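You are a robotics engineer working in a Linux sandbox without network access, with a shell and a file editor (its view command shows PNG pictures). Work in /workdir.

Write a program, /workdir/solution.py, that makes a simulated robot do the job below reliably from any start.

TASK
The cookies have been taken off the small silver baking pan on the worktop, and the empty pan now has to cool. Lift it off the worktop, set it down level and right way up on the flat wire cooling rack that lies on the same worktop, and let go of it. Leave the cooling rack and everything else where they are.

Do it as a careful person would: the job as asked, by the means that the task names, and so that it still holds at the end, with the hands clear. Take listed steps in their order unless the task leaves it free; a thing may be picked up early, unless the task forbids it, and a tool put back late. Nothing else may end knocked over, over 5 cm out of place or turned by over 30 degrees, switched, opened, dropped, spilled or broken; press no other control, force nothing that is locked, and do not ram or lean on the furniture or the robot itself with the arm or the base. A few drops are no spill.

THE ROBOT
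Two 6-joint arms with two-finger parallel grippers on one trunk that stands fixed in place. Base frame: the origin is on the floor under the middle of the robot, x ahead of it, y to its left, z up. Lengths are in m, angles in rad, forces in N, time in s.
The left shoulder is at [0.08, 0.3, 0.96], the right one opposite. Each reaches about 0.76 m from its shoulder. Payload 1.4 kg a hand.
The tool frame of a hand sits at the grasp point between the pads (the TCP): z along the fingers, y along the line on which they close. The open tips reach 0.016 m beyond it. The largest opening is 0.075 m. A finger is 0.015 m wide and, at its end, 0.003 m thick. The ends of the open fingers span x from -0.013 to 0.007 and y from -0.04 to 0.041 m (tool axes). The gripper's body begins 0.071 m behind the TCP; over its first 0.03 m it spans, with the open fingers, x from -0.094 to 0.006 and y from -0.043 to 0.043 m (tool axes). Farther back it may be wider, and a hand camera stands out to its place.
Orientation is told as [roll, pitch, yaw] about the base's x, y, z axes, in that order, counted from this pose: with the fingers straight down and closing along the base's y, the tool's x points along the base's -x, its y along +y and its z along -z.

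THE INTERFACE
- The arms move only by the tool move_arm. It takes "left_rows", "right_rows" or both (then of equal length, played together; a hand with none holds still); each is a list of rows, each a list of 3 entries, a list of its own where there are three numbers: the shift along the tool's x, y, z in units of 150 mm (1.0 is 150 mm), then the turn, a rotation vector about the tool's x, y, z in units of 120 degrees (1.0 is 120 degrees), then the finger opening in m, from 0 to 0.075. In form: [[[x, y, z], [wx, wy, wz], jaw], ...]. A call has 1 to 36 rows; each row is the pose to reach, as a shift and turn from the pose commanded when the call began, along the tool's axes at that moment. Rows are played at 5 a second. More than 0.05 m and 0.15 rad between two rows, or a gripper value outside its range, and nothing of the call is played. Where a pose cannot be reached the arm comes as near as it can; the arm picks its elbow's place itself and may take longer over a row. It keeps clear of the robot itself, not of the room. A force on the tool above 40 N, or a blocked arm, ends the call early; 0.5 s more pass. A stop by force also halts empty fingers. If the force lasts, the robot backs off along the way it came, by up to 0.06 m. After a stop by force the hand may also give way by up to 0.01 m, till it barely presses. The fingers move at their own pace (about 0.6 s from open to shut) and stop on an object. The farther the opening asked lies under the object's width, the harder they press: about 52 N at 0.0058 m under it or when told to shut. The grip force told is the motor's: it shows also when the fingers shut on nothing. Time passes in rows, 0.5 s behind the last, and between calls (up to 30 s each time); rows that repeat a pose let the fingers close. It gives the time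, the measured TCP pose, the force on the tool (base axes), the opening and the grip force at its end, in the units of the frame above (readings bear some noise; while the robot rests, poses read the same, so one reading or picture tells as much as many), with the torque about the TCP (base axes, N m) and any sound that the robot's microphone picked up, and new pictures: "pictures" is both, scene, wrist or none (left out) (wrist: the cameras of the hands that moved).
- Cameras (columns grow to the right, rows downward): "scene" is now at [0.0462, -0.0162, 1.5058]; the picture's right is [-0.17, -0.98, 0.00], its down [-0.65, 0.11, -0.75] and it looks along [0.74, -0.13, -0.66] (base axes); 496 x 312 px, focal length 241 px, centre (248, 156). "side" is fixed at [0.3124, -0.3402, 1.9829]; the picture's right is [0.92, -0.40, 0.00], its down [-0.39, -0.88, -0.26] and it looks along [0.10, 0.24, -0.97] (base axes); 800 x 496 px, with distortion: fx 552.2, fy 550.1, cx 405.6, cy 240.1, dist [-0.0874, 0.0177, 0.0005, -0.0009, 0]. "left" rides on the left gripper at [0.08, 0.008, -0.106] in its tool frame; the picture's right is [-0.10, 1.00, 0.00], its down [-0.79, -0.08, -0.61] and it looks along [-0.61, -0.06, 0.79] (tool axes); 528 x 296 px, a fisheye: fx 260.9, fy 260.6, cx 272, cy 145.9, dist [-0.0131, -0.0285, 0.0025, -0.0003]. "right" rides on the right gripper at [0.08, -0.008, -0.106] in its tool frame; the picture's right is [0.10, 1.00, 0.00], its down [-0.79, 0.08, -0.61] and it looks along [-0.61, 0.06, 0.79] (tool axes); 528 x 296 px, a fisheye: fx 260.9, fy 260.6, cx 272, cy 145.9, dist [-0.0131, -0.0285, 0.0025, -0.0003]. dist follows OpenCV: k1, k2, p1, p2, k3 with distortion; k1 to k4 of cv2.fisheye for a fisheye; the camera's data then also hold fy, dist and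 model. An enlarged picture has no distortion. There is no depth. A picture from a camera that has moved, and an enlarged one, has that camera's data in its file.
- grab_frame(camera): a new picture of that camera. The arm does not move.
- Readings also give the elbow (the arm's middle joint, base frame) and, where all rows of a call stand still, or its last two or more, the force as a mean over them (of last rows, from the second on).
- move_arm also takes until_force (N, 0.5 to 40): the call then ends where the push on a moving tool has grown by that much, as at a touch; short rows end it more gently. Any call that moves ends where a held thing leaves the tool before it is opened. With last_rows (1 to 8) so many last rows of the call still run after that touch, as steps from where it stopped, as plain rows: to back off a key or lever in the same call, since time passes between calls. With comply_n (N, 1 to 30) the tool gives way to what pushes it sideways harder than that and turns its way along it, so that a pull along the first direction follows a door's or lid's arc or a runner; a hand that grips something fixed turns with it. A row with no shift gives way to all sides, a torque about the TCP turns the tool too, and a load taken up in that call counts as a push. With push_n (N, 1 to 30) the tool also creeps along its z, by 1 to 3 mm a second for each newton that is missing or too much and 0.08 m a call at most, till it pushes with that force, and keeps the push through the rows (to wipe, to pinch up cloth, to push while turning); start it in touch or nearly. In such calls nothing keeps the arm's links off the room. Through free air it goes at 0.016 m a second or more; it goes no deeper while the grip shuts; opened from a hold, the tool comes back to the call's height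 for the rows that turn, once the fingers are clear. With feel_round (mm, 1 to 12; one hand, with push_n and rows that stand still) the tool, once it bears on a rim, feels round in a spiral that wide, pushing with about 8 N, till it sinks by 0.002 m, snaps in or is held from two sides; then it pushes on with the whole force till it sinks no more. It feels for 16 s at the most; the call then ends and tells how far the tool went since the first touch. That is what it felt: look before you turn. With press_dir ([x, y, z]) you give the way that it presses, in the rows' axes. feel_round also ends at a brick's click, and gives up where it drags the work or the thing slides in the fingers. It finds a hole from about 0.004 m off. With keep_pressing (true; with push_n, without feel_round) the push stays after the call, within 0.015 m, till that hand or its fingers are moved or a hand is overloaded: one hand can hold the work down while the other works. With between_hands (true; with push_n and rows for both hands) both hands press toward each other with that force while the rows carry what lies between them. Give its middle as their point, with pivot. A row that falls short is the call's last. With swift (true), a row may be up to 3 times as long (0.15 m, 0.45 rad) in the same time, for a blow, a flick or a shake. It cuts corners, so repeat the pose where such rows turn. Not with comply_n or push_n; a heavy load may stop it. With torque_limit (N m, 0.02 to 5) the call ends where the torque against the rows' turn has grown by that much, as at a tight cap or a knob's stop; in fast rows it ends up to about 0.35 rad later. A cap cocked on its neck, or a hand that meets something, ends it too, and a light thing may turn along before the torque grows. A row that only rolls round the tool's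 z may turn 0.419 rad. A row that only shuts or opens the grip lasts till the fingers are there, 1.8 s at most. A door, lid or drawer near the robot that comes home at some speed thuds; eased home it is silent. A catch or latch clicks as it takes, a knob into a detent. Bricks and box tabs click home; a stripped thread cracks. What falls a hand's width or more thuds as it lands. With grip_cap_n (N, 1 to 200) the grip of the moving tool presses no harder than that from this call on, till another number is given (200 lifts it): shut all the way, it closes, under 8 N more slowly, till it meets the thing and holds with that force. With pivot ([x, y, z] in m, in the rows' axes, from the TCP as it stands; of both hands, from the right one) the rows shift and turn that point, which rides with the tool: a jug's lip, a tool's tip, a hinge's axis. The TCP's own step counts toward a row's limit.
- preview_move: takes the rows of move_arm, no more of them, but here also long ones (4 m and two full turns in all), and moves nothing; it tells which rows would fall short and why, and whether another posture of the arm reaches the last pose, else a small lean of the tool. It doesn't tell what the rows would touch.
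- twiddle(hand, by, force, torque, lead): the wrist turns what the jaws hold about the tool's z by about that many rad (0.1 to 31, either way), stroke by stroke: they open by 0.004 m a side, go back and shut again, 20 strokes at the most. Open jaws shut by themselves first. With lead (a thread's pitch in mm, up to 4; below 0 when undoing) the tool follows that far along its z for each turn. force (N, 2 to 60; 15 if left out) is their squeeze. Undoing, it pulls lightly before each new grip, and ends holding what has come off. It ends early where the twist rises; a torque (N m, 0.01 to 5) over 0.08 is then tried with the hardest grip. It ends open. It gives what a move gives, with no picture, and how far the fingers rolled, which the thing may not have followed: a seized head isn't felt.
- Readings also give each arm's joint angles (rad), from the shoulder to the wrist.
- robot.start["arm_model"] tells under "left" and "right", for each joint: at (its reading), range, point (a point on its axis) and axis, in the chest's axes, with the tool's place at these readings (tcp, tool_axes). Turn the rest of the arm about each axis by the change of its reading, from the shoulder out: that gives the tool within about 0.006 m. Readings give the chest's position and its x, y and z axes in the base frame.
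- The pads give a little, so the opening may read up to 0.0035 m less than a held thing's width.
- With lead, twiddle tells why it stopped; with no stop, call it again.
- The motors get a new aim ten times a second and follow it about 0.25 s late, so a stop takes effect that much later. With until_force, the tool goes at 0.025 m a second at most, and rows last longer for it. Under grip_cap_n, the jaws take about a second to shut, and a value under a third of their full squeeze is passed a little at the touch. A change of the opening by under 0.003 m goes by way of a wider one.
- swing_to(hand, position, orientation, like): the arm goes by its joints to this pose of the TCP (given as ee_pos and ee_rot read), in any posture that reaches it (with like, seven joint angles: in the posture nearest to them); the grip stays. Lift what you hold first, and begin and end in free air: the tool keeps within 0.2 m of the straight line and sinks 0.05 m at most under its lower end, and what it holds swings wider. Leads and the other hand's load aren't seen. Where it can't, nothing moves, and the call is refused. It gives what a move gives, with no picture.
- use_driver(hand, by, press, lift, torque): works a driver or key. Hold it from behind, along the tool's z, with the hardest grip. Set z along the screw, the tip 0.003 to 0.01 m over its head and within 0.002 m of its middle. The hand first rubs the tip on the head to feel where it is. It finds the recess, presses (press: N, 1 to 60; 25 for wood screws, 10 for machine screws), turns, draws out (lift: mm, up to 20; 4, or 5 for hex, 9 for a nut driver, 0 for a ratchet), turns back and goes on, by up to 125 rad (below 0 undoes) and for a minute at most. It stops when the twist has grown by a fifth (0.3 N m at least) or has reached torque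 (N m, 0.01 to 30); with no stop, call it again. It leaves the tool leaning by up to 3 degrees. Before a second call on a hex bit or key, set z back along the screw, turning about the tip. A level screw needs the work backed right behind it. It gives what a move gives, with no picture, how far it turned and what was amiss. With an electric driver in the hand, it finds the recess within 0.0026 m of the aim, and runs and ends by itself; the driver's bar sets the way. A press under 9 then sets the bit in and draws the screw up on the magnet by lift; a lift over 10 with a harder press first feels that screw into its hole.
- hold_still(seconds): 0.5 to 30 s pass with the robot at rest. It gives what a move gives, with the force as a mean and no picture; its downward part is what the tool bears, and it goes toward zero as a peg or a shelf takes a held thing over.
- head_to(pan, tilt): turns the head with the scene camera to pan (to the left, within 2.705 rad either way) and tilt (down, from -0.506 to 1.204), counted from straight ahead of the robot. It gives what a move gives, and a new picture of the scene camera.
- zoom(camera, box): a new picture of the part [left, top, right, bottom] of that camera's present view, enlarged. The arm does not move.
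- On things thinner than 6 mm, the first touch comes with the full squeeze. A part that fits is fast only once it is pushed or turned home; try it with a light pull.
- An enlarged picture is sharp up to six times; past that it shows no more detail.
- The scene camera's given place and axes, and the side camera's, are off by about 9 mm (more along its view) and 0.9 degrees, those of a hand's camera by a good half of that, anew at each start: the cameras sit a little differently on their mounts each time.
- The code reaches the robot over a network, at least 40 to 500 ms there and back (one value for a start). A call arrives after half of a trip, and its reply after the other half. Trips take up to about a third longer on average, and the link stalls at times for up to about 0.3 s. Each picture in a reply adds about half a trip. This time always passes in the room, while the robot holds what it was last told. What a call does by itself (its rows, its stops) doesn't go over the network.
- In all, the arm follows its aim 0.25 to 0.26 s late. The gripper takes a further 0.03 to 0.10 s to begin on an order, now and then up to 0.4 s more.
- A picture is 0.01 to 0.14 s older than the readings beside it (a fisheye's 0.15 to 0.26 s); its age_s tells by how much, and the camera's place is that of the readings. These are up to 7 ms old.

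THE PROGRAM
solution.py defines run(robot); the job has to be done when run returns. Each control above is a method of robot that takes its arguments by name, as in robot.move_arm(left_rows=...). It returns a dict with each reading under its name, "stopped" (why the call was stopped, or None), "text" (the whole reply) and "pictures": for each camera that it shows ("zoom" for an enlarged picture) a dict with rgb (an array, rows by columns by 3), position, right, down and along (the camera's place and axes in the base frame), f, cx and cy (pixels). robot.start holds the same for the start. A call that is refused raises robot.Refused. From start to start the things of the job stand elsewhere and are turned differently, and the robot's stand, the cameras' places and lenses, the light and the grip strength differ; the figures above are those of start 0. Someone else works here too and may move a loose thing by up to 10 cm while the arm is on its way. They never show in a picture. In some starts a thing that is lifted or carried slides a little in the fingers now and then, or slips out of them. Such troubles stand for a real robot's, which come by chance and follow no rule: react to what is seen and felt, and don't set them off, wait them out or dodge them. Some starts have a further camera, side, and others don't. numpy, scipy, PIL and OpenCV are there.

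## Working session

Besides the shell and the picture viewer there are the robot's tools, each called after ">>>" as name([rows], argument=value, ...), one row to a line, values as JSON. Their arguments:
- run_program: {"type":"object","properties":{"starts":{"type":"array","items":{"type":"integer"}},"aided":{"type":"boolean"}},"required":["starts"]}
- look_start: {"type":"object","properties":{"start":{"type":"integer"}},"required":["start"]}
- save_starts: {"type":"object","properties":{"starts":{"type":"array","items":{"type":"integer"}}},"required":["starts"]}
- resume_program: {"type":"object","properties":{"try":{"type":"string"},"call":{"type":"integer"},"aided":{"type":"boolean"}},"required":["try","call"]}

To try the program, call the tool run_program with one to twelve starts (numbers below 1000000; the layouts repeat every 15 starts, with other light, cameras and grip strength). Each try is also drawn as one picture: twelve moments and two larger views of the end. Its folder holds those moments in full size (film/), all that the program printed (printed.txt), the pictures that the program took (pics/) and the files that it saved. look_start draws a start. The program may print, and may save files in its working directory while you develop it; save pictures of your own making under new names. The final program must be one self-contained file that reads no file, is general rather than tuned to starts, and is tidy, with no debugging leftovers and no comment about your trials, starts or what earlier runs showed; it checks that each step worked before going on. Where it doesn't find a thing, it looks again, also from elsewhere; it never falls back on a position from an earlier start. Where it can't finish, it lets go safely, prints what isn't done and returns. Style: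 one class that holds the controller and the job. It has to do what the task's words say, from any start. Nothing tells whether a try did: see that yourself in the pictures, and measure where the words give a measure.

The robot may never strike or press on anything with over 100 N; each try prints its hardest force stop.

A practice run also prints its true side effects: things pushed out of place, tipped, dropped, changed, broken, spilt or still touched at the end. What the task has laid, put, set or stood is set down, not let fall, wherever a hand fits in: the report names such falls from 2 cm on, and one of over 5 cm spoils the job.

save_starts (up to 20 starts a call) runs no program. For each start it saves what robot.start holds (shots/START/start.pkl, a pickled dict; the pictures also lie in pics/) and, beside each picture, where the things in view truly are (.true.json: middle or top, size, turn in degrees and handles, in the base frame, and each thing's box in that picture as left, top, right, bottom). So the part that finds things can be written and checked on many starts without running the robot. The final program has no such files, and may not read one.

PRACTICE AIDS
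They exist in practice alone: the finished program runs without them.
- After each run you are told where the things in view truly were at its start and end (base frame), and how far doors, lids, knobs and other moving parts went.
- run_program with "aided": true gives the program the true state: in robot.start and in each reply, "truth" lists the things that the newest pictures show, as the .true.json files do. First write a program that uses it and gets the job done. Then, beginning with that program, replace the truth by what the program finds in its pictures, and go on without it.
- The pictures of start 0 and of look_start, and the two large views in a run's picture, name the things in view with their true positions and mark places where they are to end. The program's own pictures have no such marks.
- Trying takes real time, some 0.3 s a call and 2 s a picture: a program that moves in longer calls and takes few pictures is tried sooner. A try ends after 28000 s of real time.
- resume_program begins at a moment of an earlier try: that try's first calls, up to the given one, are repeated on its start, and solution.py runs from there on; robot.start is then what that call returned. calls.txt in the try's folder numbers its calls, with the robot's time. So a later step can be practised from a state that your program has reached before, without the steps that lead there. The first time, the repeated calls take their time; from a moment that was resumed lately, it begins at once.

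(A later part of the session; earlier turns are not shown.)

```bash
cd /workdir && cat dev/main.py && diff dev/main.py solution.py && echo same
```

```text
"""Lift the small baking pan off the worktop and set it down level on the cooling rack.

Poses are 4 x 4 matrices in the base frame. The pan's origin is the middle of its underside,
the rack's the middle of its top; x runs along the long side of each.
"""
import itertools

import cv2
import numpy as np
from scipy.ndimage import gaussian_filter1d
from scipy.spatial.transform import Rotation

UP = np.array([0.0, 0.0, 1.0])
HANDS = {"left": 1, "right": -1}

WORKTOP = 0.91
RACK_HALF, RACK_HEIGHT, WIRE_PITCH = np.array([0.20, 0.13]), 0.018, 0.0126
RIM_HALF, RIM_CORNER, RIM_HEIGHT = np.array([0.1278, 0.0978]), 0.0278, 0.0228
FLOOR_HALF, FLOOR_CORNER, FLOOR_HEIGHT = np.array([0.113, 0.0825]), 0.012, 0.0015
WALL_SLOPE = np.radians(30)

# The pinched rim acts as a hinge: the fingers go in at one angle to the pan's upright, and
# the lifted pan sinks until its wall rests on the lower fingertip at a larger one.
GRIP_ANGLE, HANG_ANGLE, HANG_LIMIT = np.radians([37, 42, 58])
NOSE_UP = np.radians(1)
SHALLOW = 0.014  # with the tool this far back from the rim, only the fingers' very tips are astride it
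# Room between pan and rack on the way; it grows, as the arm's readings drift along the way.
CLEARANCE, END_CLEARANCE = 0.02, 0.027
# Room wanted between the pan's rim and the rack's edge, attempt by attempt.
ROOM_WANTED = (0.01,) * 5 + (0.003,) * 5 + (-0.02,) * 3

# Edge of one shut finger as its camera sees it, and the hand's outermost points (tool frame).
FINGER = np.array([[4.8, 17.3, -32.4], [4.8, 10.6, -17.4], [4.8, 6.4, -2.4], [6.3, 2.5, 13.6],
                   [6.3, 0, 13.6], [-6.6, 0, 13.6], [-22.2, 0.4, -4.4], [-37.2, 0.5, -27.4]]) / 1000
HULL = np.array([[x, side * y, z] for side in (1, -1) for x, y, z in (
    (0, 0.04, 0.016), (-0.094, 0.043, -0.071), (0.006, 0.043, -0.071), (0.10, 0.025, -0.11),
    (-0.09, 0.04, -0.2), (0, 0.04, -0.2))])

CELL = 0.002  # of a top view
BIN = 0.0005  # of a brightness profile across an edge
# Weights of edge strength by bins inward: a round wire, a soft crease, a wire with no more outside it.
WIRE = {-12: -0.1, -9: -0.1, -4: 0.3, -2: 0.133, 0: 0.133, 2: 0.133, 4: 0.3, 9: -0.1, 12: -0.1}
CREASE = {-14: -0.06, -10: -0.06, -3: 0.15, -1: 0.15, 1: 0.15, 3: 0.15, 10: -0.06, 14: -0.06}
LAST_WIRE = {**WIRE, -22: -0.15, -27: -0.15}
# Likely shift and turn of a held pan: across the jaws, along the rim, along the fingers.
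HELD_DOUBT = (0.003, 0.0025, 0.0045), (0.03, 0.04, 0.015)
ASLANT = (0.17, 0, 0), (-0.17, 0, 0), (0, 0.13, 0), (0, -0.13, 0)  # turns of a pan that rests on an edge
CLEAR_FIT, FAIR_FIT, WEAK_FIT = 0.42, 0.31, 0.27  # quality needed of a pan that is sought, followed, held
RACK_FIT = 0.36


def frame(shift=(0, 0, 0), turn=(0, 0, 0)):
    """Pose(s) from shift(s) and rotation vector(s)."""
    shift, turn = np.broadcast_arrays(np.asarray(shift, float), np.asarray(turn, float))
    pose = np.zeros(shift.shape[:-1] + (4, 4))
    pose[..., :3, :3] = Rotation.from_rotvec(turn.reshape(-1, 3).copy()).as_matrix().reshape(turn.shape + (3,))
    pose[..., :3, 3] = shift
    pose[..., 3, 3] = 1
    return pose


def between(start, end):
    """Shift and rotation vector, in base axes, that lead from one pose to another."""
    turn = end[..., :3, :3] @ np.swapaxes(start[..., :3, :3], -1, -2)
    return end[..., :3, 3] - start[..., :3, 3], Rotation.from_matrix(turn).as_rotvec()


def apply(pose, points):
    return points @ np.swapaxes(pose[..., :3, :3], -1, -2) + pose[..., None, :3, 3]


def unit(vectors):
    return vectors / np.linalg.norm(vectors, axis=-1, keepdims=True)


def heading(pose):
    return np.arctan2(pose[1, 0], pose[0, 0])


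def levelled(pose, height):
    """The level pose with this one's place and heading, at a given height."""
    return frame((*pose[:2, 3], height), UP * heading(pose))


def tilt(pose):
    return np.arccos(min(1.0, pose[2, 2]))


class PanToRack:
    """Finds pan and rack with the head, and grips, carries and lands the pan by a hand's camera."""

    def __init__(self, robot):
        self.robot = robot
        self.now = robot.start
        self.cameras = {}  # the last whole picture of each camera that has searched
        self.random = np.random.default_rng(0)
        self.worktop = WORKTOP  # as the head sees it
        self.rim = self.outline(RIM_HALF, RIM_CORNER, RIM_HEIGHT)
        self.floor = self.outline(FLOOR_HALF, FLOOR_CORNER, FLOOR_HEIGHT)
        self.border = self.outline(RACK_HALF - 0.002, 0.018, -0.002)
        self.pan_model, self.rack_model = [(self.rim, WIRE), (self.floor, CREASE)], [(self.border, LAST_WIRE)]
        self.aim = {hand: self.tool(hand)[:3, :3] for hand in HANDS}
        self.mount = {hand: self.camera_offset(hand) for hand in HANDS}
        self.failures = []  # hand, kind of wall and lean of the grips that came to nothing
        self.hand = None  # the hand at work
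        self.wall = None  # the gripped point of the rim in the pan's frame, x outward
        self.twist = None  # the tool in the frame of the fingers' way in
        self.pan = None  # the pan as last seen
        self.rack = None  # the rack by the arm's readings
        self.held = None  # the pan in the tool's frame while it is gripped
        self.slant = None  # how a truly level pan appears by the arm's readings

    # ---------------------------------------------------------------- the job

    def run(self):
        trouble = "the pan does not lie level and wholly on the rack"
        try:
            for attempt, wanted in enumerate(ROOM_WANTED, 1):
                for hand in HANDS:
                    self.park(hand)
                pan, rack = self.survey()
                if self.room_on_rack(pan, rack) > wanted:
                    print("Done: the pan lies level on the cooling rack and the hands are clear.")
                    return
                if attempt < len(ROOM_WANTED):
                    choice = self.choose_grip(pan, rack)
                    try:
                        self.transfer(pan, rack)
                    except (RuntimeError, self.robot.Refused) as error:
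                        print(f"Starting afresh: {error}.")
                        self.failures.append(choice)
                    finally:
                        self.let_go()
        except (RuntimeError, self.robot.Refused) as error:
            trouble = error
        print(f"Not done: the pan has not been set down on the cooling rack as asked ({trouble}).")

    def transfer(self, pan, rack):
        """Grip the pan and bring it to just above its place on the rack."""
        self.approach(pan)
        self.check_unmoved(pan)
        self.pinch()
        self.check_unmoved(pan)
        # The arm's readings are a little off. The pan at rest shows by how much.
        own_tilt, read_tilt = (np.linalg.inv(levelled(pose, pose[2, 3])) @ pose for pose in (pan, self.pan))
        self.slant = np.linalg.inv(own_tilt) @ read_tilt if tilt(pan) > 0.035 else read_tilt
        offset = self.pan[:3, 3] - pan[:3, 3]
        offset[:2] *= min(1, 0.035 / np.linalg.norm(offset[:2]))
        self.rack = frame(offset) @ rack
        self.held = np.linalg.inv(self.tool(self.hand)) @ self.pan
        self.lift()
        for leg in range(4):
            moved = self.moved_rack(frame(-offset) @ self.pan, frame(-offset) @ self.rack)
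            if moved is not None:
                self.rack = frame(offset) @ moved
            elif leg:
                break
            end = self.carry()
        self.bear(levelled(end, self.rack[2, 3] + 0.012) @ self.slant, 2, 0.005)

    def room_on_rack(self, pan, rack):
        """How far the rim stays inside the rack's edge; minus infinity unless the pan is level."""
        if tilt(pan) > np.radians(3.5):
            return -np.inf
        rim = apply(np.linalg.inv(rack) @ pan, self.rim[0].reshape(-1, 3))
        return (RACK_HALF - np.abs(rim[:, :2])).min()

    def resting_height(self, pan, rack):
        """How high above the worktop the pan's middle lies: on it, on the rack or aslant on both."""
        base = apply(pan, self.floor[0].reshape(-1, 3))
        over_rack = (np.abs(apply(np.linalg.inv(rack), base)[:, :2]) < RACK_HALF - 0.005).all(1)
        if tilt(pan) < np.radians(2.5):
            return RACK_HEIGHT * (over_rack.mean() > 0.4)
        return (over_rack * RACK_HEIGHT - (base[:, 2] - base[:, 2].mean())).max()

    # ---------------------------------------------------------------- handling the pan

    def grip_pose(self, angle=GRIP_ANGLE, back=0.0):
        """The tool in the pan's frame, astride the rim or drawn back from it."""
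        return self.wall @ frame(turn=(0, angle, 0)) @ frame(UP * back) @ self.twist

    def fingers(self):
        """The fingers' angle to the pan, and how far they are outside, along and back from the rim."""
        way = np.linalg.inv(self.pan @ self.wall) @ self.tool(self.hand) @ np.linalg.inv(self.twist)
        return (np.arctan2(way[0, 2], way[2, 2]), *(way[:3, 3] @ way[:3, :3]))

    def approach(self, pan):
        """Close in on the rim, looking for it anew after every step."""
        self.pan = frame(UP * (WORKTOP - self.worktop)) @ pan  # the head tells heights poorly
        self.travel(self.hand, frame(UP * 0.02) @ self.pan @ self.grip_pose(back=0.09), 0.075, "wrist")
        self.sight(0.018, 0.05, search=True)
        for back, jaw, slack in ((0.07, 0.075, 0.012), (0.045, 0.05, 0.007), (0.028, 0.03, 0.003)):
            for _ in range(5):
                self.glide(self.pan @ self.grip_pose(back=back), jaw, 0.015)
                self.sight(0.008, 0.025)
                _, outside, along, _ = self.fingers()
                if abs(outside) < slack and abs(along) < 2 * slack:
                    break
        if abs(outside) > 0.008 or abs(along) > 0.015:
            raise RuntimeError("the hand does not line up with the rim")

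    def pinch(self):
        """Slide the fingers down both sides of the wall as far as they go, and shut them."""
        hand = self.hand
        lag = 0  # how much lower the hand has been sent since it last sank
        for _ in range(12):
            back = self.fingers()[3]
            if back < -0.006 or lag > (0.009 if back < SHALLOW else 0.022):
                break
            before = self.tool(hand)[2, 3]
            goal = self.pan @ self.grip_pose(back=back - (0.008 if back > 0.01 else 0.004))
            self.glide(goal, 0.022 if back > 0.008 else 0.016, 0.004)
            self.sight()
            height = self.tool(hand)[2, 3]
            lag = lag + height - goal[2, 3] if before - height < 0.0015 else 0
        if self.fingers()[3] > SHALLOW:
            raise RuntimeError("the fingers do not get down the pan's wall")
        self.drive(hand, np.array([self.tool(hand)] * 4), 0.0, "wrist")
        if not self.gripping():
            raise RuntimeError("the fingers shut without the rim between them")
        self.sight()

    def gripping(self):
        return 0.003 < self.gap(self.hand) < 0.014

    def hinge(self, angle):
        """A turn of the pan about the gripped rim that raises its free side."""
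        return self.wall @ frame(turn=(0, angle, 0)) @ np.linalg.inv(self.wall)

    def carried(self, level):
        """A level pose of the pan as the hand is to bear it: with its free side a little up."""
        return level @ self.slant @ self.hinge(NOSE_UP)

    def lift(self):
        """Raise the pan, turning the hand as the pan settles in the fingers."""
        goal = self.raised(self.pan, self.rack)
        self.bear(self.carried(levelled(goal, self.pan[2, 3] + 0.02)) @ self.hinge(0.03), 1)
        if not self.bear(self.carried(goal), 8):
            raise RuntimeError("the pan does not come up level")

    def carry(self):
        """Take the pan over the rack in short steps, each from a checked height; gives the end pose."""
        start = levelled(self.pan, self.rack[2, 3] + CLEARANCE)
        _, end = self.choose_place(start, self.rack, self.slant @ np.linalg.inv(self.held))
        path = self.route(start, end, 100)
        travelled = np.linalg.norm(np.diff(apply(path, self.rim[0][:, 0]), axis=0), axis=2).max(1).cumsum()
        # The first step is short, as the arm settles when its joints begin to turn.
        first = min(0.015, travelled[-1])
        for mark in np.linspace(first, travelled[-1], int(np.ceil((travelled[-1] - first) / 0.04)) + 1):
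            goal = self.carried(path[np.searchsorted(travelled, mark - 1e-9) + 1])
            if not self.bear(goal, 5):
                raise RuntimeError("the pan cannot be kept level and clear of the rack")
        return end

    def bear(self, goal, tries, slack=0.025):
        """Steer the held pan to a pose; tells whether it has got there, high and level enough."""
        for _ in range(tries):
            self.glide(goal @ np.linalg.inv(self.held), 0.0, 0.012)
            self.check_hold()
            error = np.linalg.inv(goal) @ self.pan
            sag, miss = -apply(error, self.floor[0][:, 0])[:, 2].min(), np.hypot(*error[:2, 3])
            if sag < 0.007 and tilt(error) < 0.07 and miss < slack:
                return True
        return sag < 0.011 and miss < 0.04

    def check_hold(self):
        if not self.gripping():
            raise RuntimeError("the pan has slipped out of the fingers")
        self.sight()
        angle, _, along, back = self.fingers()
        if angle > HANG_LIMIT or back > SHALLOW or abs(along) > 0.025:
            raise RuntimeError("the pan is sliding in the fingers")

    def set_down(self):
        """Lower the pan in short steps until the hand no longer follows, because the pan rests."""
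        stalls = 0
        for step in range(30):
            before = self.tool(self.hand)[2, 3]
            self.nudge(-0.005 * UP, -0.02 * (step < 4) * (self.pan @ self.wall)[:3, 1], 0.0)
            stalls = stalls + 1 if before - self.tool(self.hand)[2, 3] < 0.0015 else 0
            if not self.gripping() or self.now["stopped"]:
                return
            # The joints also stick where they turn back, so a short stall has to be confirmed by sight.
            if stalls >= 7 or (stalls >= 2 and step >= 3 and self.seen_lying()):
                return

    def seen_lying(self):
        """Whether the held pan shows, at its middle and at the grip, at the height of what is under it."""
        self.look_again()
        try:
            self.sight()
        except RuntimeError:
            return False
        pan = np.linalg.inv(self.rack) @ self.pan @ np.linalg.inv(self.slant)
        over_rack = (np.abs(apply(pan, self.floor[0][:, 0])[:, :2]) < RACK_HALF).all(1).any()
        height = max(pan[2, 3], (pan @ self.wall)[2, 3] - RIM_HEIGHT)
        return height < 0.014 - (0 if over_rack else RACK_HEIGHT)

    def let_go(self):
        """Set down what is held, open the fingers and draw them back out of the pan."""
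        hand = self.hand
        if self.held is not None and self.gripping():
            self.set_down()
< truncated lines 305-579 >
...oubt)]
                if search or again:  # it may have been pushed, or the readings are far off
                    ways = np.vstack([pivot[:3, :3].T, -pivot[:3, :3].T])
                    tries += [(guess @ frame(0.025 * way), 0.018, 0.05) for way in ways]
            else:  # it may have slid down the fingers and swung about the rim
                guess, least = self.tool(self.hand) @ self.held, WEAK_FIT
                tries = [(guess @ self.hinge(-sink), *HELD_DOUBT) for sink in (0, -0.08, 0.08, 0.16, 0.24, 0.32)]
            poses, qualities = self.fit_pan(self.hand_view(self.hand), tries, 0.03, pivot)
            qualities -= 2 * np.linalg.norm((poses - guess)[:, :3, 3], axis=1)
            if qualities.max() > least:
                self.pan = poses[qualities.argmax()]
                if self.held is not None:
                    self.held = np.linalg.inv(self.tool(self.hand)) @ self.pan
                return
        raise RuntimeError("the pan is not where it was")

    def look_again(self):
        readings = self.robot.hold_still(seconds=0.5)
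        self.now = dict(readings, pictures=self.robot.grab_frame(camera=self.hand)["pictures"])

    def hand_view(self, hand):
        """The newest picture of a hand's camera, from its true place and with the gripper blanked out."""
        tool, picture = self.tool(hand), self.now["pictures"][hand]
        picture = dict(picture, position=picture["position"] + tool[:3, :3] @ self.mount[hand])
        image = self.brightness(picture)
        height, width = image.shape
        blank = np.zeros(image.shape, np.uint8)
        finger = np.vstack([[[0.005, 0.031, -0.058], [0.005, 0.027, -0.05]], FINGER, [[-0.07, 0, -0.07]]])
        finger[:, 1] += self.gap(hand) / 2
        for side in (1, -1):
            edge = self.project(picture, apply(tool, finger * (1, side, 1)))
            cv2.fillPoly(blank, [np.vstack([edge, (edge[-1, 0], height), (edge[0, 0], height)]).astype(np.int32)], 1)
        row, column = np.indices(image.shape)
        palm = self.project(picture, apply(tool, np.array([[0.005, 0, -0.06]])))[0, 1]
        blank[(row > palm) & (np.abs(column - width / 2) < 0.285 * width)] = 1
        blank[np.hypot(column - picture["cx"], row - picture["cy"]) > picture["f"]] = 1
        image[cv2.dilate(blank, np.ones((7, 7), np.uint8)) > 0] = np.nan
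        return picture, image

    def camera_offset(self, hand):
        """How far a hand's camera sits from its stated place (tool axes), from the fingers in its picture."""
        tool, picture = self.tool(hand), self.now["pictures"][hand]
        image = cv2.GaussianBlur(self.brightness(picture), (0, 0), 1.0)
        slopes = cv2.Sobel(image, cv2.CV_32F, 1, 0) / 8, cv2.Sobel(image, cv2.CV_32F, 0, 1) / 8
        corners = FINGER + (0, self.gap(hand) / 2, 0)
        points, ways = [], []
        for side, index in itertools.product((1, -1), range(len(corners) - 1)):
            first, second = corners[index:index + 2] * (1, side, 1)
            count = 8 if np.linalg.norm(second - first) > 0.014 else 4
            points += [first + (second - first) * (k + 0.5) / count for k in range(count)]
            ways += [side * unit(second - first)] * count
        points, ways = np.array(points), np.array(ways)
        here, ahead = (self.project(picture, apply(tool, points + step * ways)) for step in (0, 1e-4))
        way = unit(ahead - here)
        offset = np.zeros(3)
        for reach, step in ((12, 0.0015), (5, 0.0003)):
            offsets = offset + step * (np.indices((2 * reach + 1,) * 3).reshape(3, -1).T - reach)
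            pixels = self.project(picture, apply(tool, points - offsets[:, None]))
            rightward, downward = (self.sample(slope, pixels) for slope in slopes)
            across = np.nan_to_num(downward * way[:, 0] - rightward * way[:, 1])
            scores = (across / (np.abs(across) + 0.06)).mean(1)
            offset = offsets[scores.argmax()]
        return offset if scores.max() > 0.4 else np.zeros(3)

    # ---------------------------------------------------------------- pictures

    @staticmethod
    def brightness(picture):
        return np.log(picture["rgb"].astype(np.float32).mean(2) + 20)

    @staticmethod
    def project(picture, points):
        rays = points - picture["position"]
        x, y, z = (rays @ np.asarray(picture[axis]) for axis in ("right", "down", "along"))
        if picture.get("model") == "fisheye":
            radius = np.hypot(x, y) + 1e-12
            angle = np.arctan2(radius, z)
            scale = angle * np.polyval([*picture["dist"][3::-1], 1], angle ** 2) / radius
        else:
            scale = 1 / np.maximum(z, 0.02)
        return np.stack([picture["f"] * scale * x + picture["cx"],
                         picture.get("fy", picture["f"]) * scale * y + picture["cy"]], axis=-1)

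    @staticmethod
    def sample(image, pixels):
        grid = (pixels.reshape(len(pixels), -1, 2) - 0.5).astype(np.float32)
        return cv2.remap(image, grid, None, cv2.INTER_LINEAR, borderValue=np.nan).reshape(pixels.shape[:-1])

    def hide(self, view, points):
        cv2.fillConvexPoly(view[1], cv2.convexHull(self.project(view[0], points).astype(np.int32)), np.nan)

    def without(self, view, pan):
        if pan is not None:
            self.hide(view, apply(pan, np.vstack([self.rim[0][:, 0], self.floor[0][:, 0]]) * (1.06, 1.08, 1)))
        return view

    def scan(self, view, height, rate, near=None):
        """The best rated place and heading in a top view at this height, anywhere or near a given pose."""
        picture, image, place = view
        size = 400
        middle = (size - 1) / 2
        rows, columns = (np.indices((size, size)) - middle) * CELL
        plane = np.stack([columns + place[0], rows + place[1], np.full_like(rows, height)], axis=-1)
        top = self.sample(image, self.project(picture, plane))
        best = -np.inf, None
        for yaw in np.radians(np.arange(0, 180, 2)):
            if near is not None and abs(np.sin(yaw - heading(near))) > 0.08:
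                continue
            turn = cv2.getRotationMatrix2D((middle, middle), np.degrees(yaw), 1)
            scores = np.nan_to_num(rate(cv2.warpAffine(top, turn, (size, size), borderValue=np.nan)), nan=-1)
            axes = frame((*place[:2], height), UP * yaw)
            if near is not None:
                x, y, _ = (np.linalg.inv(axes) @ near)[:3, 3]
                scores[np.hypot(columns - x, rows - y) > 0.014] = -1
            at = np.unravel_index(scores.argmax(), scores.shape)
            if scores[at] > best[0]:
                best = scores[at], axes @ frame((columns[at], rows[at], 0))
        return best

    @staticmethod
    def lines(top, order, level):
        """Strength, from 0 to 1, of edges (order 1) or thin lines (order 2) across x and across y."""
        run = np.ones((9, 1), np.float32) / 9
        across_x = np.abs(cv2.filter2D(cv2.Sobel(top, cv2.CV_32F, order, 0, ksize=1), -1, run))
        across_y = np.abs(cv2.filter2D(cv2.Sobel(top, cv2.CV_32F, 0, order, ksize=1), -1, run.T))
        return across_x / (across_x + level), across_y / (across_y + level)

    @staticmethod
    def box_mean(values, length, width, least=None):
        """Mean over a box: of its seen cells if these make up the least share, else with unseen ones as 0."""
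        box = int(length / CELL / 2) * 2 + 1, int(width / CELL / 2) * 2 + 1
        seen = np.isfinite(values)
        mean = cv2.blur(np.where(seen, values, 0).astype(np.float32), box, borderType=cv2.BORDER_CONSTANT)
        if least is None:
            return mean
        share = cv2.blur(seen.astype(np.float32), box, borderType=cv2.BORDER_CONSTANT)
        return np.where(share > least, mean / np.maximum(share, least), np.nan)

    def rate_pan(self, top):
        """A pan is four straight edges round a plain floor."""
        across_x, across_y = self.lines(top, 1, 0.1)
        ends, flanks = self.box_mean(across_x, 0.006, 0.14, 0.5), self.box_mean(across_y, 0.2, 0.006, 0.5)
        along, across = np.rint(RIM_HALF / CELL).astype(int)
        sides = np.array([np.roll(ends, along, 1), np.roll(ends, -along, 1),
                          np.roll(flanks, across, 0), np.roll(flanks, -across, 0)])
        clutter = self.box_mean(np.maximum(across_x, across_y), 0.19, 0.13, 0.5)
        return (sides.mean(0) + sides.min(0)) / 2 - 1.5 * clutter

    def rate_rack(self, top):
        """A rack is a rectangle filled with thin lines, most of them crosswise."""
        across_x, across_y = self.lines(top, 2, 0.04)
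        crosswise = self.box_mean(across_x, WIRE_PITCH, CELL, 0.7)
        lengthwise = self.box_mean(across_y, CELL, WIRE_PITCH, 0.7)
        return self.box_mean(0.7 * crosswise + 0.3 * lengthwise - 0.3, *(2 * RACK_HALF))

    @staticmethod
    def outline(half, radius, height):
        """A rounded rectangle in short pieces of 8 points: points, outward normals, each piece's side."""
        points, normals, sides = [], [], []
        for side in range(4):
            out, along = np.roll(half, side)
            pieces = round(2 * (along - radius) / 0.025)
            run = ((np.arange(8 * pieces) + 0.5) / (4 * pieces) - 1) * (along - radius)
            edge = np.stack([0 * run + out, run, 0 * run + height], 1)
            normal = np.tile([1.0, 0, 0], (len(run), 1))
            sides += [side] * pieces
            if radius > 0.015:
                arc = frame(turn=np.outer((np.arange(16) + 0.5) * np.pi / 32, UP))[:, :3, 0]
                edge = np.vstack([edge, (out - radius, along - radius, height) + radius * arc])
                normal = np.vstack([normal, arc])
                sides += [side, (side + 1) % 4]
            turn = frame(turn=UP * side * np.pi / 2)
            points.append(apply(turn, edge))
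            normals.append(apply(turn, normal))
        return np.vstack(points).reshape(-1, 8, 3), np.vstack(normals).reshape(-1, 8, 3), np.array(sides)

    def evidence(self, view, model, pose, span):
        """For each piece of a model: how well it shows at each sideways offset, its place, and that way."""
        picture, image = view[:2]
        pad = 28
        offsets = np.arange(-round(span / BIN) - pad, round(span / BIN) + pad + 1) * BIN
        tables, places, ways = [], [], []
        for curve, weights in model:
            points, normals = apply(pose, curve[0]), curve[1] @ pose[:3, :3].T
            rays = points - picture["position"]
            way = unit(np.cross(np.cross(pose[:3, 2], normals), rays))
            slope = np.gradient(self.sample(image, self.project(
                picture, points[:, :, None] + way[:, :, None] * offsets[:, None])), axis=2)
            slope[rays @ picture["along"] < 0.02] = np.nan
            seen = np.isfinite(slope)
            slope = np.where(seen, slope, 0).sum(1) / np.maximum(seen.sum(1), 1)
            pixel_sizes = np.linalg.norm(rays, axis=2).mean(1) / picture["f"] / BIN
            edge = np.abs([gaussian_filter1d(row, max(0.6, size / 2)) * max(size, 1.5)
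                           for row, size in zip(slope, pixel_sizes)])
            edge = np.where(seen.mean(1) > 0.55, edge / (edge + 0.035), np.nan)
            if weights is CREASE:  # it shows only where the wall above it faces the camera
                wall = pose[:3, 2] * np.sin(WALL_SLOPE) - normals.mean(1) * np.cos(WALL_SLOPE)
                edge[(wall * unit(rays.mean(1))).sum(1) > -0.2] = np.nan
            tables.append(sum(weight * np.roll(edge, -k, 1) for k, weight in weights.items())[:, pad:-pad])
            places.append(points.mean(1))
            ways.append(unit(way.mean(1)))
        return np.vstack(tables), np.vstack(places), np.vstack(ways)

    def fit_pan(self, view, tries, proof, pivot=np.eye(4)):
        """Poses and qualities from several guesses; all but the first, the expected one, need more proof."""
        poses, qualities = map(np.array, zip(*(self.fit(view, self.pan_model, *each, pivot) for each in tries)))
        qualities[1:] -= proof
        return poses, qualities

    def fit(self, view, model, guess, shift_doubt, turn_doubt, pivot=np.eye(4)):
        """Fit a model to a picture near a guess, with doubts in the axes of a pivot on it; gives pose and quality."""
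        doubt = np.hstack([np.full(3, shift_doubt), np.full(3, turn_doubt)])
        pose, change = guess, np.zeros(6)
        for span in (min(0.04, 1.5 * doubt[:3].max() + 0.3 * doubt[3:].max()), 0.01, 0.005):
            table, places, ways = self.evidence(view, model, pose, span)
            shown = np.isfinite(table).any(1)
            if shown.sum() < 6:
                return guess, 0.0
            inward = np.linalg.inv(guess @ pivot)
            places, ways = apply(inward, places) - change[:3], ways @ inward[:3, :3].T
            effect = np.hstack([ways, np.cross(places, ways)])[shown] * doubt / BIN
            change = change + doubt * self.search(np.nan_to_num(table[shown], nan=0.08), effect, change / doubt)
            pose = guess @ pivot @ frame(change[:3], change[3:]) @ np.linalg.inv(pivot)
        return pose, self.judge(self.evidence(view, model, pose, 0)[0][:, 0], model[0][0][2])

    @staticmethod
    def judge(scores, sides):
        """How well the outermost curve shows, as a whole and on its weakest side, and whether the inner one does."""
        outer, inner = np.split(scores, [len(sides)])
        shown = np.isfinite(outer)
        if shown.sum() < 9:
            return 0.0
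        each = [outer[shown & (sides == side)] for side in range(4)]
        limits = [outer[shown].mean()] + [side.mean() + 0.16 for side in each if len(side) >= 3]
        if np.isfinite(inner).any():  # a rim that is fitted to the pan's crease has no crease inside it
            limits.append(4 * np.nanmean(inner))
        return min(limits)

    def search(self, table, effect, prior):
        """The small motion, in units of its doubt, that puts most pieces on their edges (narrowing random search)."""
        middle, pieces = table.shape[1] // 2, np.arange(len(table))
        stiffness = 6 * effect.T @ effect / len(effect)

        def scatter(count, size):
            spread = np.linalg.inv(stiffness / size ** 2 + np.eye(6))
            return self.random.multivariate_normal(np.zeros(6), spread, count)

        def ranked(motions, scores):
            bins = np.clip(np.rint(motions @ effect.T + middle).astype(int), 0, 2 * middle)
            return motions[np.argsort(0.25 * ((motions + prior) ** 2).sum(1) - scores[pieces, bins].sum(1))]

        motions, size = scatter(6000, 0.6 * middle), 0.25 * middle
        while size > 0.6:
            blurred = gaussian_filter1d(table, size / 2, axis=1)
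            blurred[:, [0, -1]] = 0
            motions = ranked(motions, blurred)[:300]
            motions = np.vstack([motions, np.repeat(motions, 19, 0) + scatter(300 * 19, size)])
            size *= 0.7
        return ranked(motions, table)[0]


def run(robot):
    PanToRack(robot).run()
same
```

```bash
cd /workdir; ls dev; cat dev/t18.py; cat dev/room.py; cat dev/wrap.py; ls runs | tail -30
```

```text
F.npy
abort.py
base.py
blind.py
brief.py
cam.py
depth.py
depth2.py
det.py
down.py
ds.py
ds2.py
ds3.py
exp1.py
exp2.py
exp3.py
fakemove.py
feas.py
feas2.py
feas3.py
first.pkl
fit.py
geo.py
hand.py
held.pkl
kin.py
look.py
lookout.py
lp.py
main.py
main_v012.py
main_v016.py
main_v021.py
main_v025.py
main_v028.py
mont.py
mount.py
plan_dbg.py
plan_moved.py
plan_test.py
replay.py
rest.pkl
rest_fits.pkl
room.py
show.py
showlog.py
t1.py
t10.py
t11.py
t12.py
t13.py
t14.py
t15.py
t16.py
t17.py
t18.py
t19.py
t2.py
t3.py
t4.py
t5.py
t6.py
t7.py
t8.py
t9.py
v2.py
vis.py
wrap.py
from show import *; import glob
for a in sys.argv[1:]:
  for run in sorted(glob.glob('runs/%s*'%a)):
    L=load(run); last=None; o=[]; s=''
    for i,e in enumerate(L):
        if e['kind']=='call' and thing(e['r'],'small baking pan'): last=thing(e['r'],'small baking pan')
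        if e['kind']=='survey': t0=last; s+='\n   '
        if e['kind']=='past_arm': o=[]
        if e['kind']=='fit': o.append(e['out'])
        if e['kind']=='check_unmoved':
            P,q=o[-1]; p=e['args'][0]; eye=L[i-1]['args'][0]['position']
            d=np.linalg.norm((J.along_sight(eye,P,p[2,3])-p)[:2,3])*1e3
            s+=' [%d true %.0f | q0 %.2f n %d q %.2f maxother %.2f d %.0f]'%(i,np.linalg.norm(np.subtract(last['centre'],t0['centre'])[:2])*1e3,o[0][1],len(o),q,max([x[1] for x in o[:-1]]+[0]),d)
    print(run,s.rstrip())
from show import *
D={2000:(.597,.104,92,.591,.107,-90),2001:(.573,.209,179,.56,.214,-2),2002:(.543,.06,-10,.575,.061,-2),2003:(.599,.232,-179,.59,.238,0),2004:(.569,.182,-91,.556,.184,90),2005:(.597,.092,-7,.59,.102,0),2006:(.539,.115,-108,.552,.147,71),2007:(.591,.201,2,.59,.196,0),2008:(.597,.162,177,.591,.162,0),2009:(.59,.189,-178,.59,.187,0),2010:(.591,.083,172,.591,.09,0),2011:(.631,.169,-6,.619,.18,0)}
for s,(x,y,a,X,Y,A) in D.items():
    P=frame((x,y,0),UP*np.radians(a)); R=frame((X,Y,0),UP*np.radians(A))
    fl=apply(np.linalg.inv(R)@P,J.floor[0].reshape(-1,3))
    print(s,'outer rim inside rack %.0f mm'%(J.room_on_rack(P,R)*1e3-2.2),'base inside %.0f mm'%((RACK_HALF-np.abs(fl[:,:2])).min()*1e3))


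# ===== practice wrapper =====
import pickle, time, traceback, sys
LOG = []
class Rec:
    def __init__(s, robot): s.r = robot; s.start = robot.start; s.Refused = robot.Refused
    def __getattr__(s, name):
        f = getattr(s.r, name)
        def g(**kw):
            stack = [fr.name for fr in traceback.extract_stack() if hasattr(PanToRack, fr.name)]
            try: out = f(**kw)
            except s.Refused as e:
                LOG.append(dict(kind='refused', name=name, kw=kw, stack=stack, err=str(e))); raise
            LOG.append(dict(kind='call', name=name, kw=kw, stack=stack, r={**LOG[-1]['r'], **out} if name == 'grab_frame' else out)); return out
        return g
def spy(name):
    f = getattr(PanToRack, name); static = isinstance(PanToRack.__dict__[name], staticmethod)
    def g(self, *a, **k):
        t = time.process_time(); out = None
        try:
            out = f(*a, **k) if static else f(self, *a, **k); return out
        finally:
            e = dict(kind=name, cpu=time.process_time() - t, out=out, hand=self.hand, wall=self.wall, twist=self.twist, pan=self.pan, held=self.held, slant=self.slant, rack=self.rack,
                     args=[a[0][0], len(a[1]), *a[2:]] if name == 'fit' else list(a) if name in ('fit', 'judge', 'bear', 'moved_rack', 'transfer', 'carry', 'room_on_rack', 'past_arm', 'check_unmoved') else None)
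            if name in ('sight', 'pinch'): e['fingers'] = self.fingers()
            LOG.append(e)
    g.__name__ = 'spy'; setattr(PanToRack, name, g)
for n in ('fit', 'judge', 'sight', 'survey', 'choose_grip', 'bear', 'moved_rack', 'scan', 'carry', 'room_on_rack', 'pinch', 'seen_lying', 'past_arm', 'check_unmoved'): spy(n)
def run(robot):
    LOG.clear(); LOG.append(dict(kind='start', r=robot.start))
    try:
        job = PanToRack(Rec(robot)); LOG[0]['mount'] = job.mount; job.run()
    except Exception: traceback.print_exc(file=sys.stdout)
    finally: pickle.dump(LOG, open('log.pkl', 'wb'))
024_start1022
024_start1023
024_start1024
024_start1025
025_start2000
025_start2001
025_start2002
025_start2003
025_start2004
025_start2005
025_start2006
025_start2007
025_start2008
025_start2009
025_start2010
025_start2011
026_start2004
027_start1026
027_start1027
027_start1028
027_start1029
027_start1030
027_start1032
027_start1035
028_start1028
028_start1036
028_start1037
028_start1038
028_start1039
028_start1040
```

```bash
cd /workdir && sed -n 296,450p dev/main.py
```

```text
        height = max(pan[2, 3], (pan @ self.wall)[2, 3] - RIM_HEIGHT)
        return height < 0.014 - (0 if over_rack else RACK_HEIGHT)

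    def let_go(self):
        """Set down what is held, open the fingers and draw them back out of the pan."""
        hand = self.hand
        if self.held is not None and self.gripping():
            self.set_down()
        self.held = None
        if self.gap(hand) < 0.015:
            self.drive(hand, np.array([self.tool(hand)] * 3), 0.018, strict=False)
        start = self.tool(hand)
        way_out = (start @ np.linalg.inv(self.twist))[:3, 2]
        for distance, jaw in ((0.02, 0.02), (0.045, 0.03), (0.09, 0.05)):
            self.nudge(start[:3, 3] + way_out * distance - self.tool(hand)[:3, 3], np.zeros(3), jaw)

    # ---------------------------------------------------------------- planning

    def choose_grip(self, pan, rack):
        """Pick the hand, the wall and the tool's lean that reach both the pan and the rack best."""
        start = self.raised(pan, rack)
        options = []
        for hand, side, flip, lean in itertools.product(HANDS, range(4), (1, -1), (-0.12, 0, 0.13, 0.26, 0.4)):
            self.hand = hand
            self.wall = frame(turn=UP * side * np.pi / 2) @ frame((RIM_HALF[side % 2], 0, RIM_HEIGHT))
            self.twist = frame(turn=UP * flip * np.pi / 2) @ frame(turn=(0, np.pi - lean, 0))
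            tools = np.array([pan @ self.grip_pose(), frame(UP * 0.02) @ pan @ self.grip_pose(back=0.09)])
            ease = self.solve(hand, tools)[1].min() + 0.05
            if ease > 0.06:
                worth, _ = self.choose_place(start, rack, self.grip_pose(HANG_ANGLE), ease)
                worth -= 0.12 * abs(lean) + (0.04 if side % 2 == 0 else 0) + self.intrusion(tools, pan, rack).max()
                choice = hand, side % 2, lean
                worth -= 0.025 * sum(a == b for failure in self.failures for a, b in zip(failure, choice))
                options.append((worth, choice, hand, self.wall, self.twist))
        if not options:
            raise RuntimeError("no hand reaches the pan")
        _, choice, self.hand, self.wall, self.twist = max(options, key=lambda option: option[0])
        return choice

    def choose_place(self, start, rack, grip, ease=np.inf):
        """The best end pose above the rack for this grip: as nearly lengthwise and central as the arm allows."""
        ends, costs = [], []
        for half_turn, skew, side, slide in itertools.product(
                (0, np.pi), (0, 0.07, 0.14, 0.35, 0.55, 0.8, 1.15, 1.5), (1, -1), (0, -0.03, 0.03)):
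            end = rack @ frame((slide, 0, END_CLEARANCE), UP * (half_turn + side * skew))
            turn = np.linalg.norm(between(start, end)[1])
            if turn < 2:
                ends.append(end)
                costs.append((0.4 * skew if skew < 0.2 else 0.14 + 0.12 * skew) + abs(slide) + 0.02 * turn)
        # The arm gives under the load, so the hand is sent to a steeper pose than it takes.
        tools = np.array([self.route(start, end, 5) for end in ends]) @ self.hinge(0.08) @ grip
        margins = self.solve(self.hand, tools.reshape(-1, 4, 4))[1].reshape(len(ends), -1).min(1)
        margins = np.minimum(margins, min(ease, 0.4))
        worth = margins - 2 * np.maximum(0.12 - margins, 0) - costs - self.intrusion(tools, start, rack).max(1)
        return worth.max(), ends[worth.argmax()]

    @staticmethod
    def raised(pan, rack):
        """The pan level at carrying height and, beside the rack, drawn in a little from what may stand behind it."""
        front = rack[0, 3] - np.abs(rack[0, :2]) @ RACK_HALF  # the worktop reaches at least about this far
        beside = abs(pan[1, 3] - rack[1, 3]) > 0.2
        draw = beside * np.clip(pan[0, 3] - front - 0.05, 0, 0.035)
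        return frame((-draw, 0, 0)) @ levelled(pan, rack[2, 3] + CLEARANCE)

    @staticmethod
    def route(start, end, count):
        """Poses from start to end: sideways first, turning and going ahead only near the rack."""
        shift, turn = between(start, end)
        share = np.linspace(0, 1, count)
        late = np.clip(1 - (1 - share) * max(1, abs(shift[1]) / 0.2), 0, 1)
        shares = np.stack([late if shift[0] > 0 else share, share, share], axis=1)
        return frame(start[:3, 3] + shares * shift, np.outer(heading(start) + late * turn[2], UP))

    @staticmethod
    def intrusion(tools, pan, rack):
        """Cost of a hand that reaches past pan and rack beside the rack, where other things may stand."""
        points = apply(tools, HULL)
        aside = np.abs(points[..., 1] - rack[1, 3]) > np.abs(rack[1, :2]) @ RACK_HALF + 0.06
        return 5 * (aside * np.maximum(points[..., 0] - min(pan[0, 3], rack[0, 3]), 0)).max(-1)

    # ---------------------------------------------------------------- arm control

    def tool(self, hand):
        turn = Rotation.from_euler("xyz", self.now[hand + "_ee_rot"]).as_rotvec()
        return frame(self.now[hand + "_ee_pos"], turn) @ np.diag([-1.0, 1.0, -1.0, 1.0])

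    def gap(self, hand):
        return self.now[hand + "_finger_gap"]

    def drive(self, hand, poses, jaw, pictures="none", strict=True):
        """Play poses as steps from the measured one, so that each call also makes up for the arm's sag."""
        shifts, turns = between(self.tool(hand), poses)
        aim = self.aim[hand]
        rows = [[(shift @ aim / 0.15).tolist(), (turn @ aim / np.radians(120)).tolist(), jaw]
                for shift, turn in zip(shifts, turns)]
        self.now = self.robot.move_arm(**{hand + "_rows": rows}, pictures=pictures)
        self.aim[hand] = frame(turn=turns[-1])[:3, :3] @ aim
        if self.now["stopped"]:
            self.aim[hand] = self.tool(hand)[:3, :3]
            if strict:
                raise RuntimeError(f"the arm was stopped ({self.now['stopped']})")

    def line(self, shift, turn, step):
        """Poses that shift and turn the working hand evenly, and rest at the end."""
        here = self.tool(self.hand)
        count = int(np.clip(max(np.linalg.norm(shift) / step, np.linalg.norm(turn) / (4 * step)) + 1, 1, 35))
        shares = np.minimum(np.arange(1, count + 2) / count, 1)[:, None]
        return frame(here[:3, 3] + shares * shift, shares * turn) @ frame(-here[:3, 3]) @ here

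    def glide(self, goal, jaw, step):
        self.drive(self.hand, self.line(*between(self.tool(self.hand), goal), step), jaw, "wrist")

    def nudge(self, shift, turn, jaw):
        self.drive(self.hand, self.line(shift, turn, 0.008), jaw, strict=False)

    def travel(self, hand, goal, jaw, pictures="none"):
        """Go far by turning the joints evenly, in an arch where the hand would come low."""
        start, end = self.angles(hand), self.solve(hand, goal[None])[0][0]
        for count in range(2, 36):
            shares = np.linspace(0, 1, count + 1)
            poses = self.forward(hand, start + np.outer(shares, end - start))[0]
            lowest = apply(poses, HULL)[..., 2].min(1)
            dip = max(0, min(lowest[0], lowest[-1]) - lowest.min())
            poses[:, 2, 3] += min(1.5 * dip + 0.01, 0.1) * np.sin(np.pi * shares)
            shifts, turns = between(poses[:-1], poses[1:])
            if np.linalg.norm(shifts, axis=1).max() < 0.03 and np.linalg.norm(turns, axis=1).max() < 0.11:
                break
        self.drive(hand, np.concatenate([poses[1:], poses[-1:]]), jaw, pictures)

    def park(self, hand):
        """Take a hand off the worktop and out of the head's view."""
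        side = HANDS[hand]
        goal = frame((0.25, side * 0.45, WORKTOP + 0.11), UP * side * 0.65) @ frame(turn=(0, np.pi - 0.4, 0))
        if np.linalg.norm(between(self.tool(hand), goal)[0]) > 0.04:
            self.travel(hand, goal, 0.075)

    def joints(self, hand, key):
        model = self.robot.start["arm_model"][hand]
        return np.array(model[key], float)[np.any(model["axis"], axis=1)]

    def angles(self, hand):
        moving = np.any(self.robot.start["arm_model"][hand]["axis"], axis=1)
        return np.array(self.now[hand + "_joint angles"])[moving]

    def forward(self, hand, angles):
        """Tool poses, joint points and joint axes for rows of joint angles."""
        start = self.robot.start
        model = start["arm_model"][hand]
        pose = frame(start["chest position"], Rotation.from_matrix(np.transpose(start["chest axes"])).as_rotvec())
        pose = np.tile(pose, (len(angles), 1, 1))
        points, axes = [], []
        for point, axis, change in zip(self.joints(hand, "point"), unit(self.joints(hand, "axis")),
                                       (angles - self.joints(hand, "at")).T):
            points.append(apply(pose, point[None])[:, 0])
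            axes.append(pose[:, :3, :3] @ axis)
```

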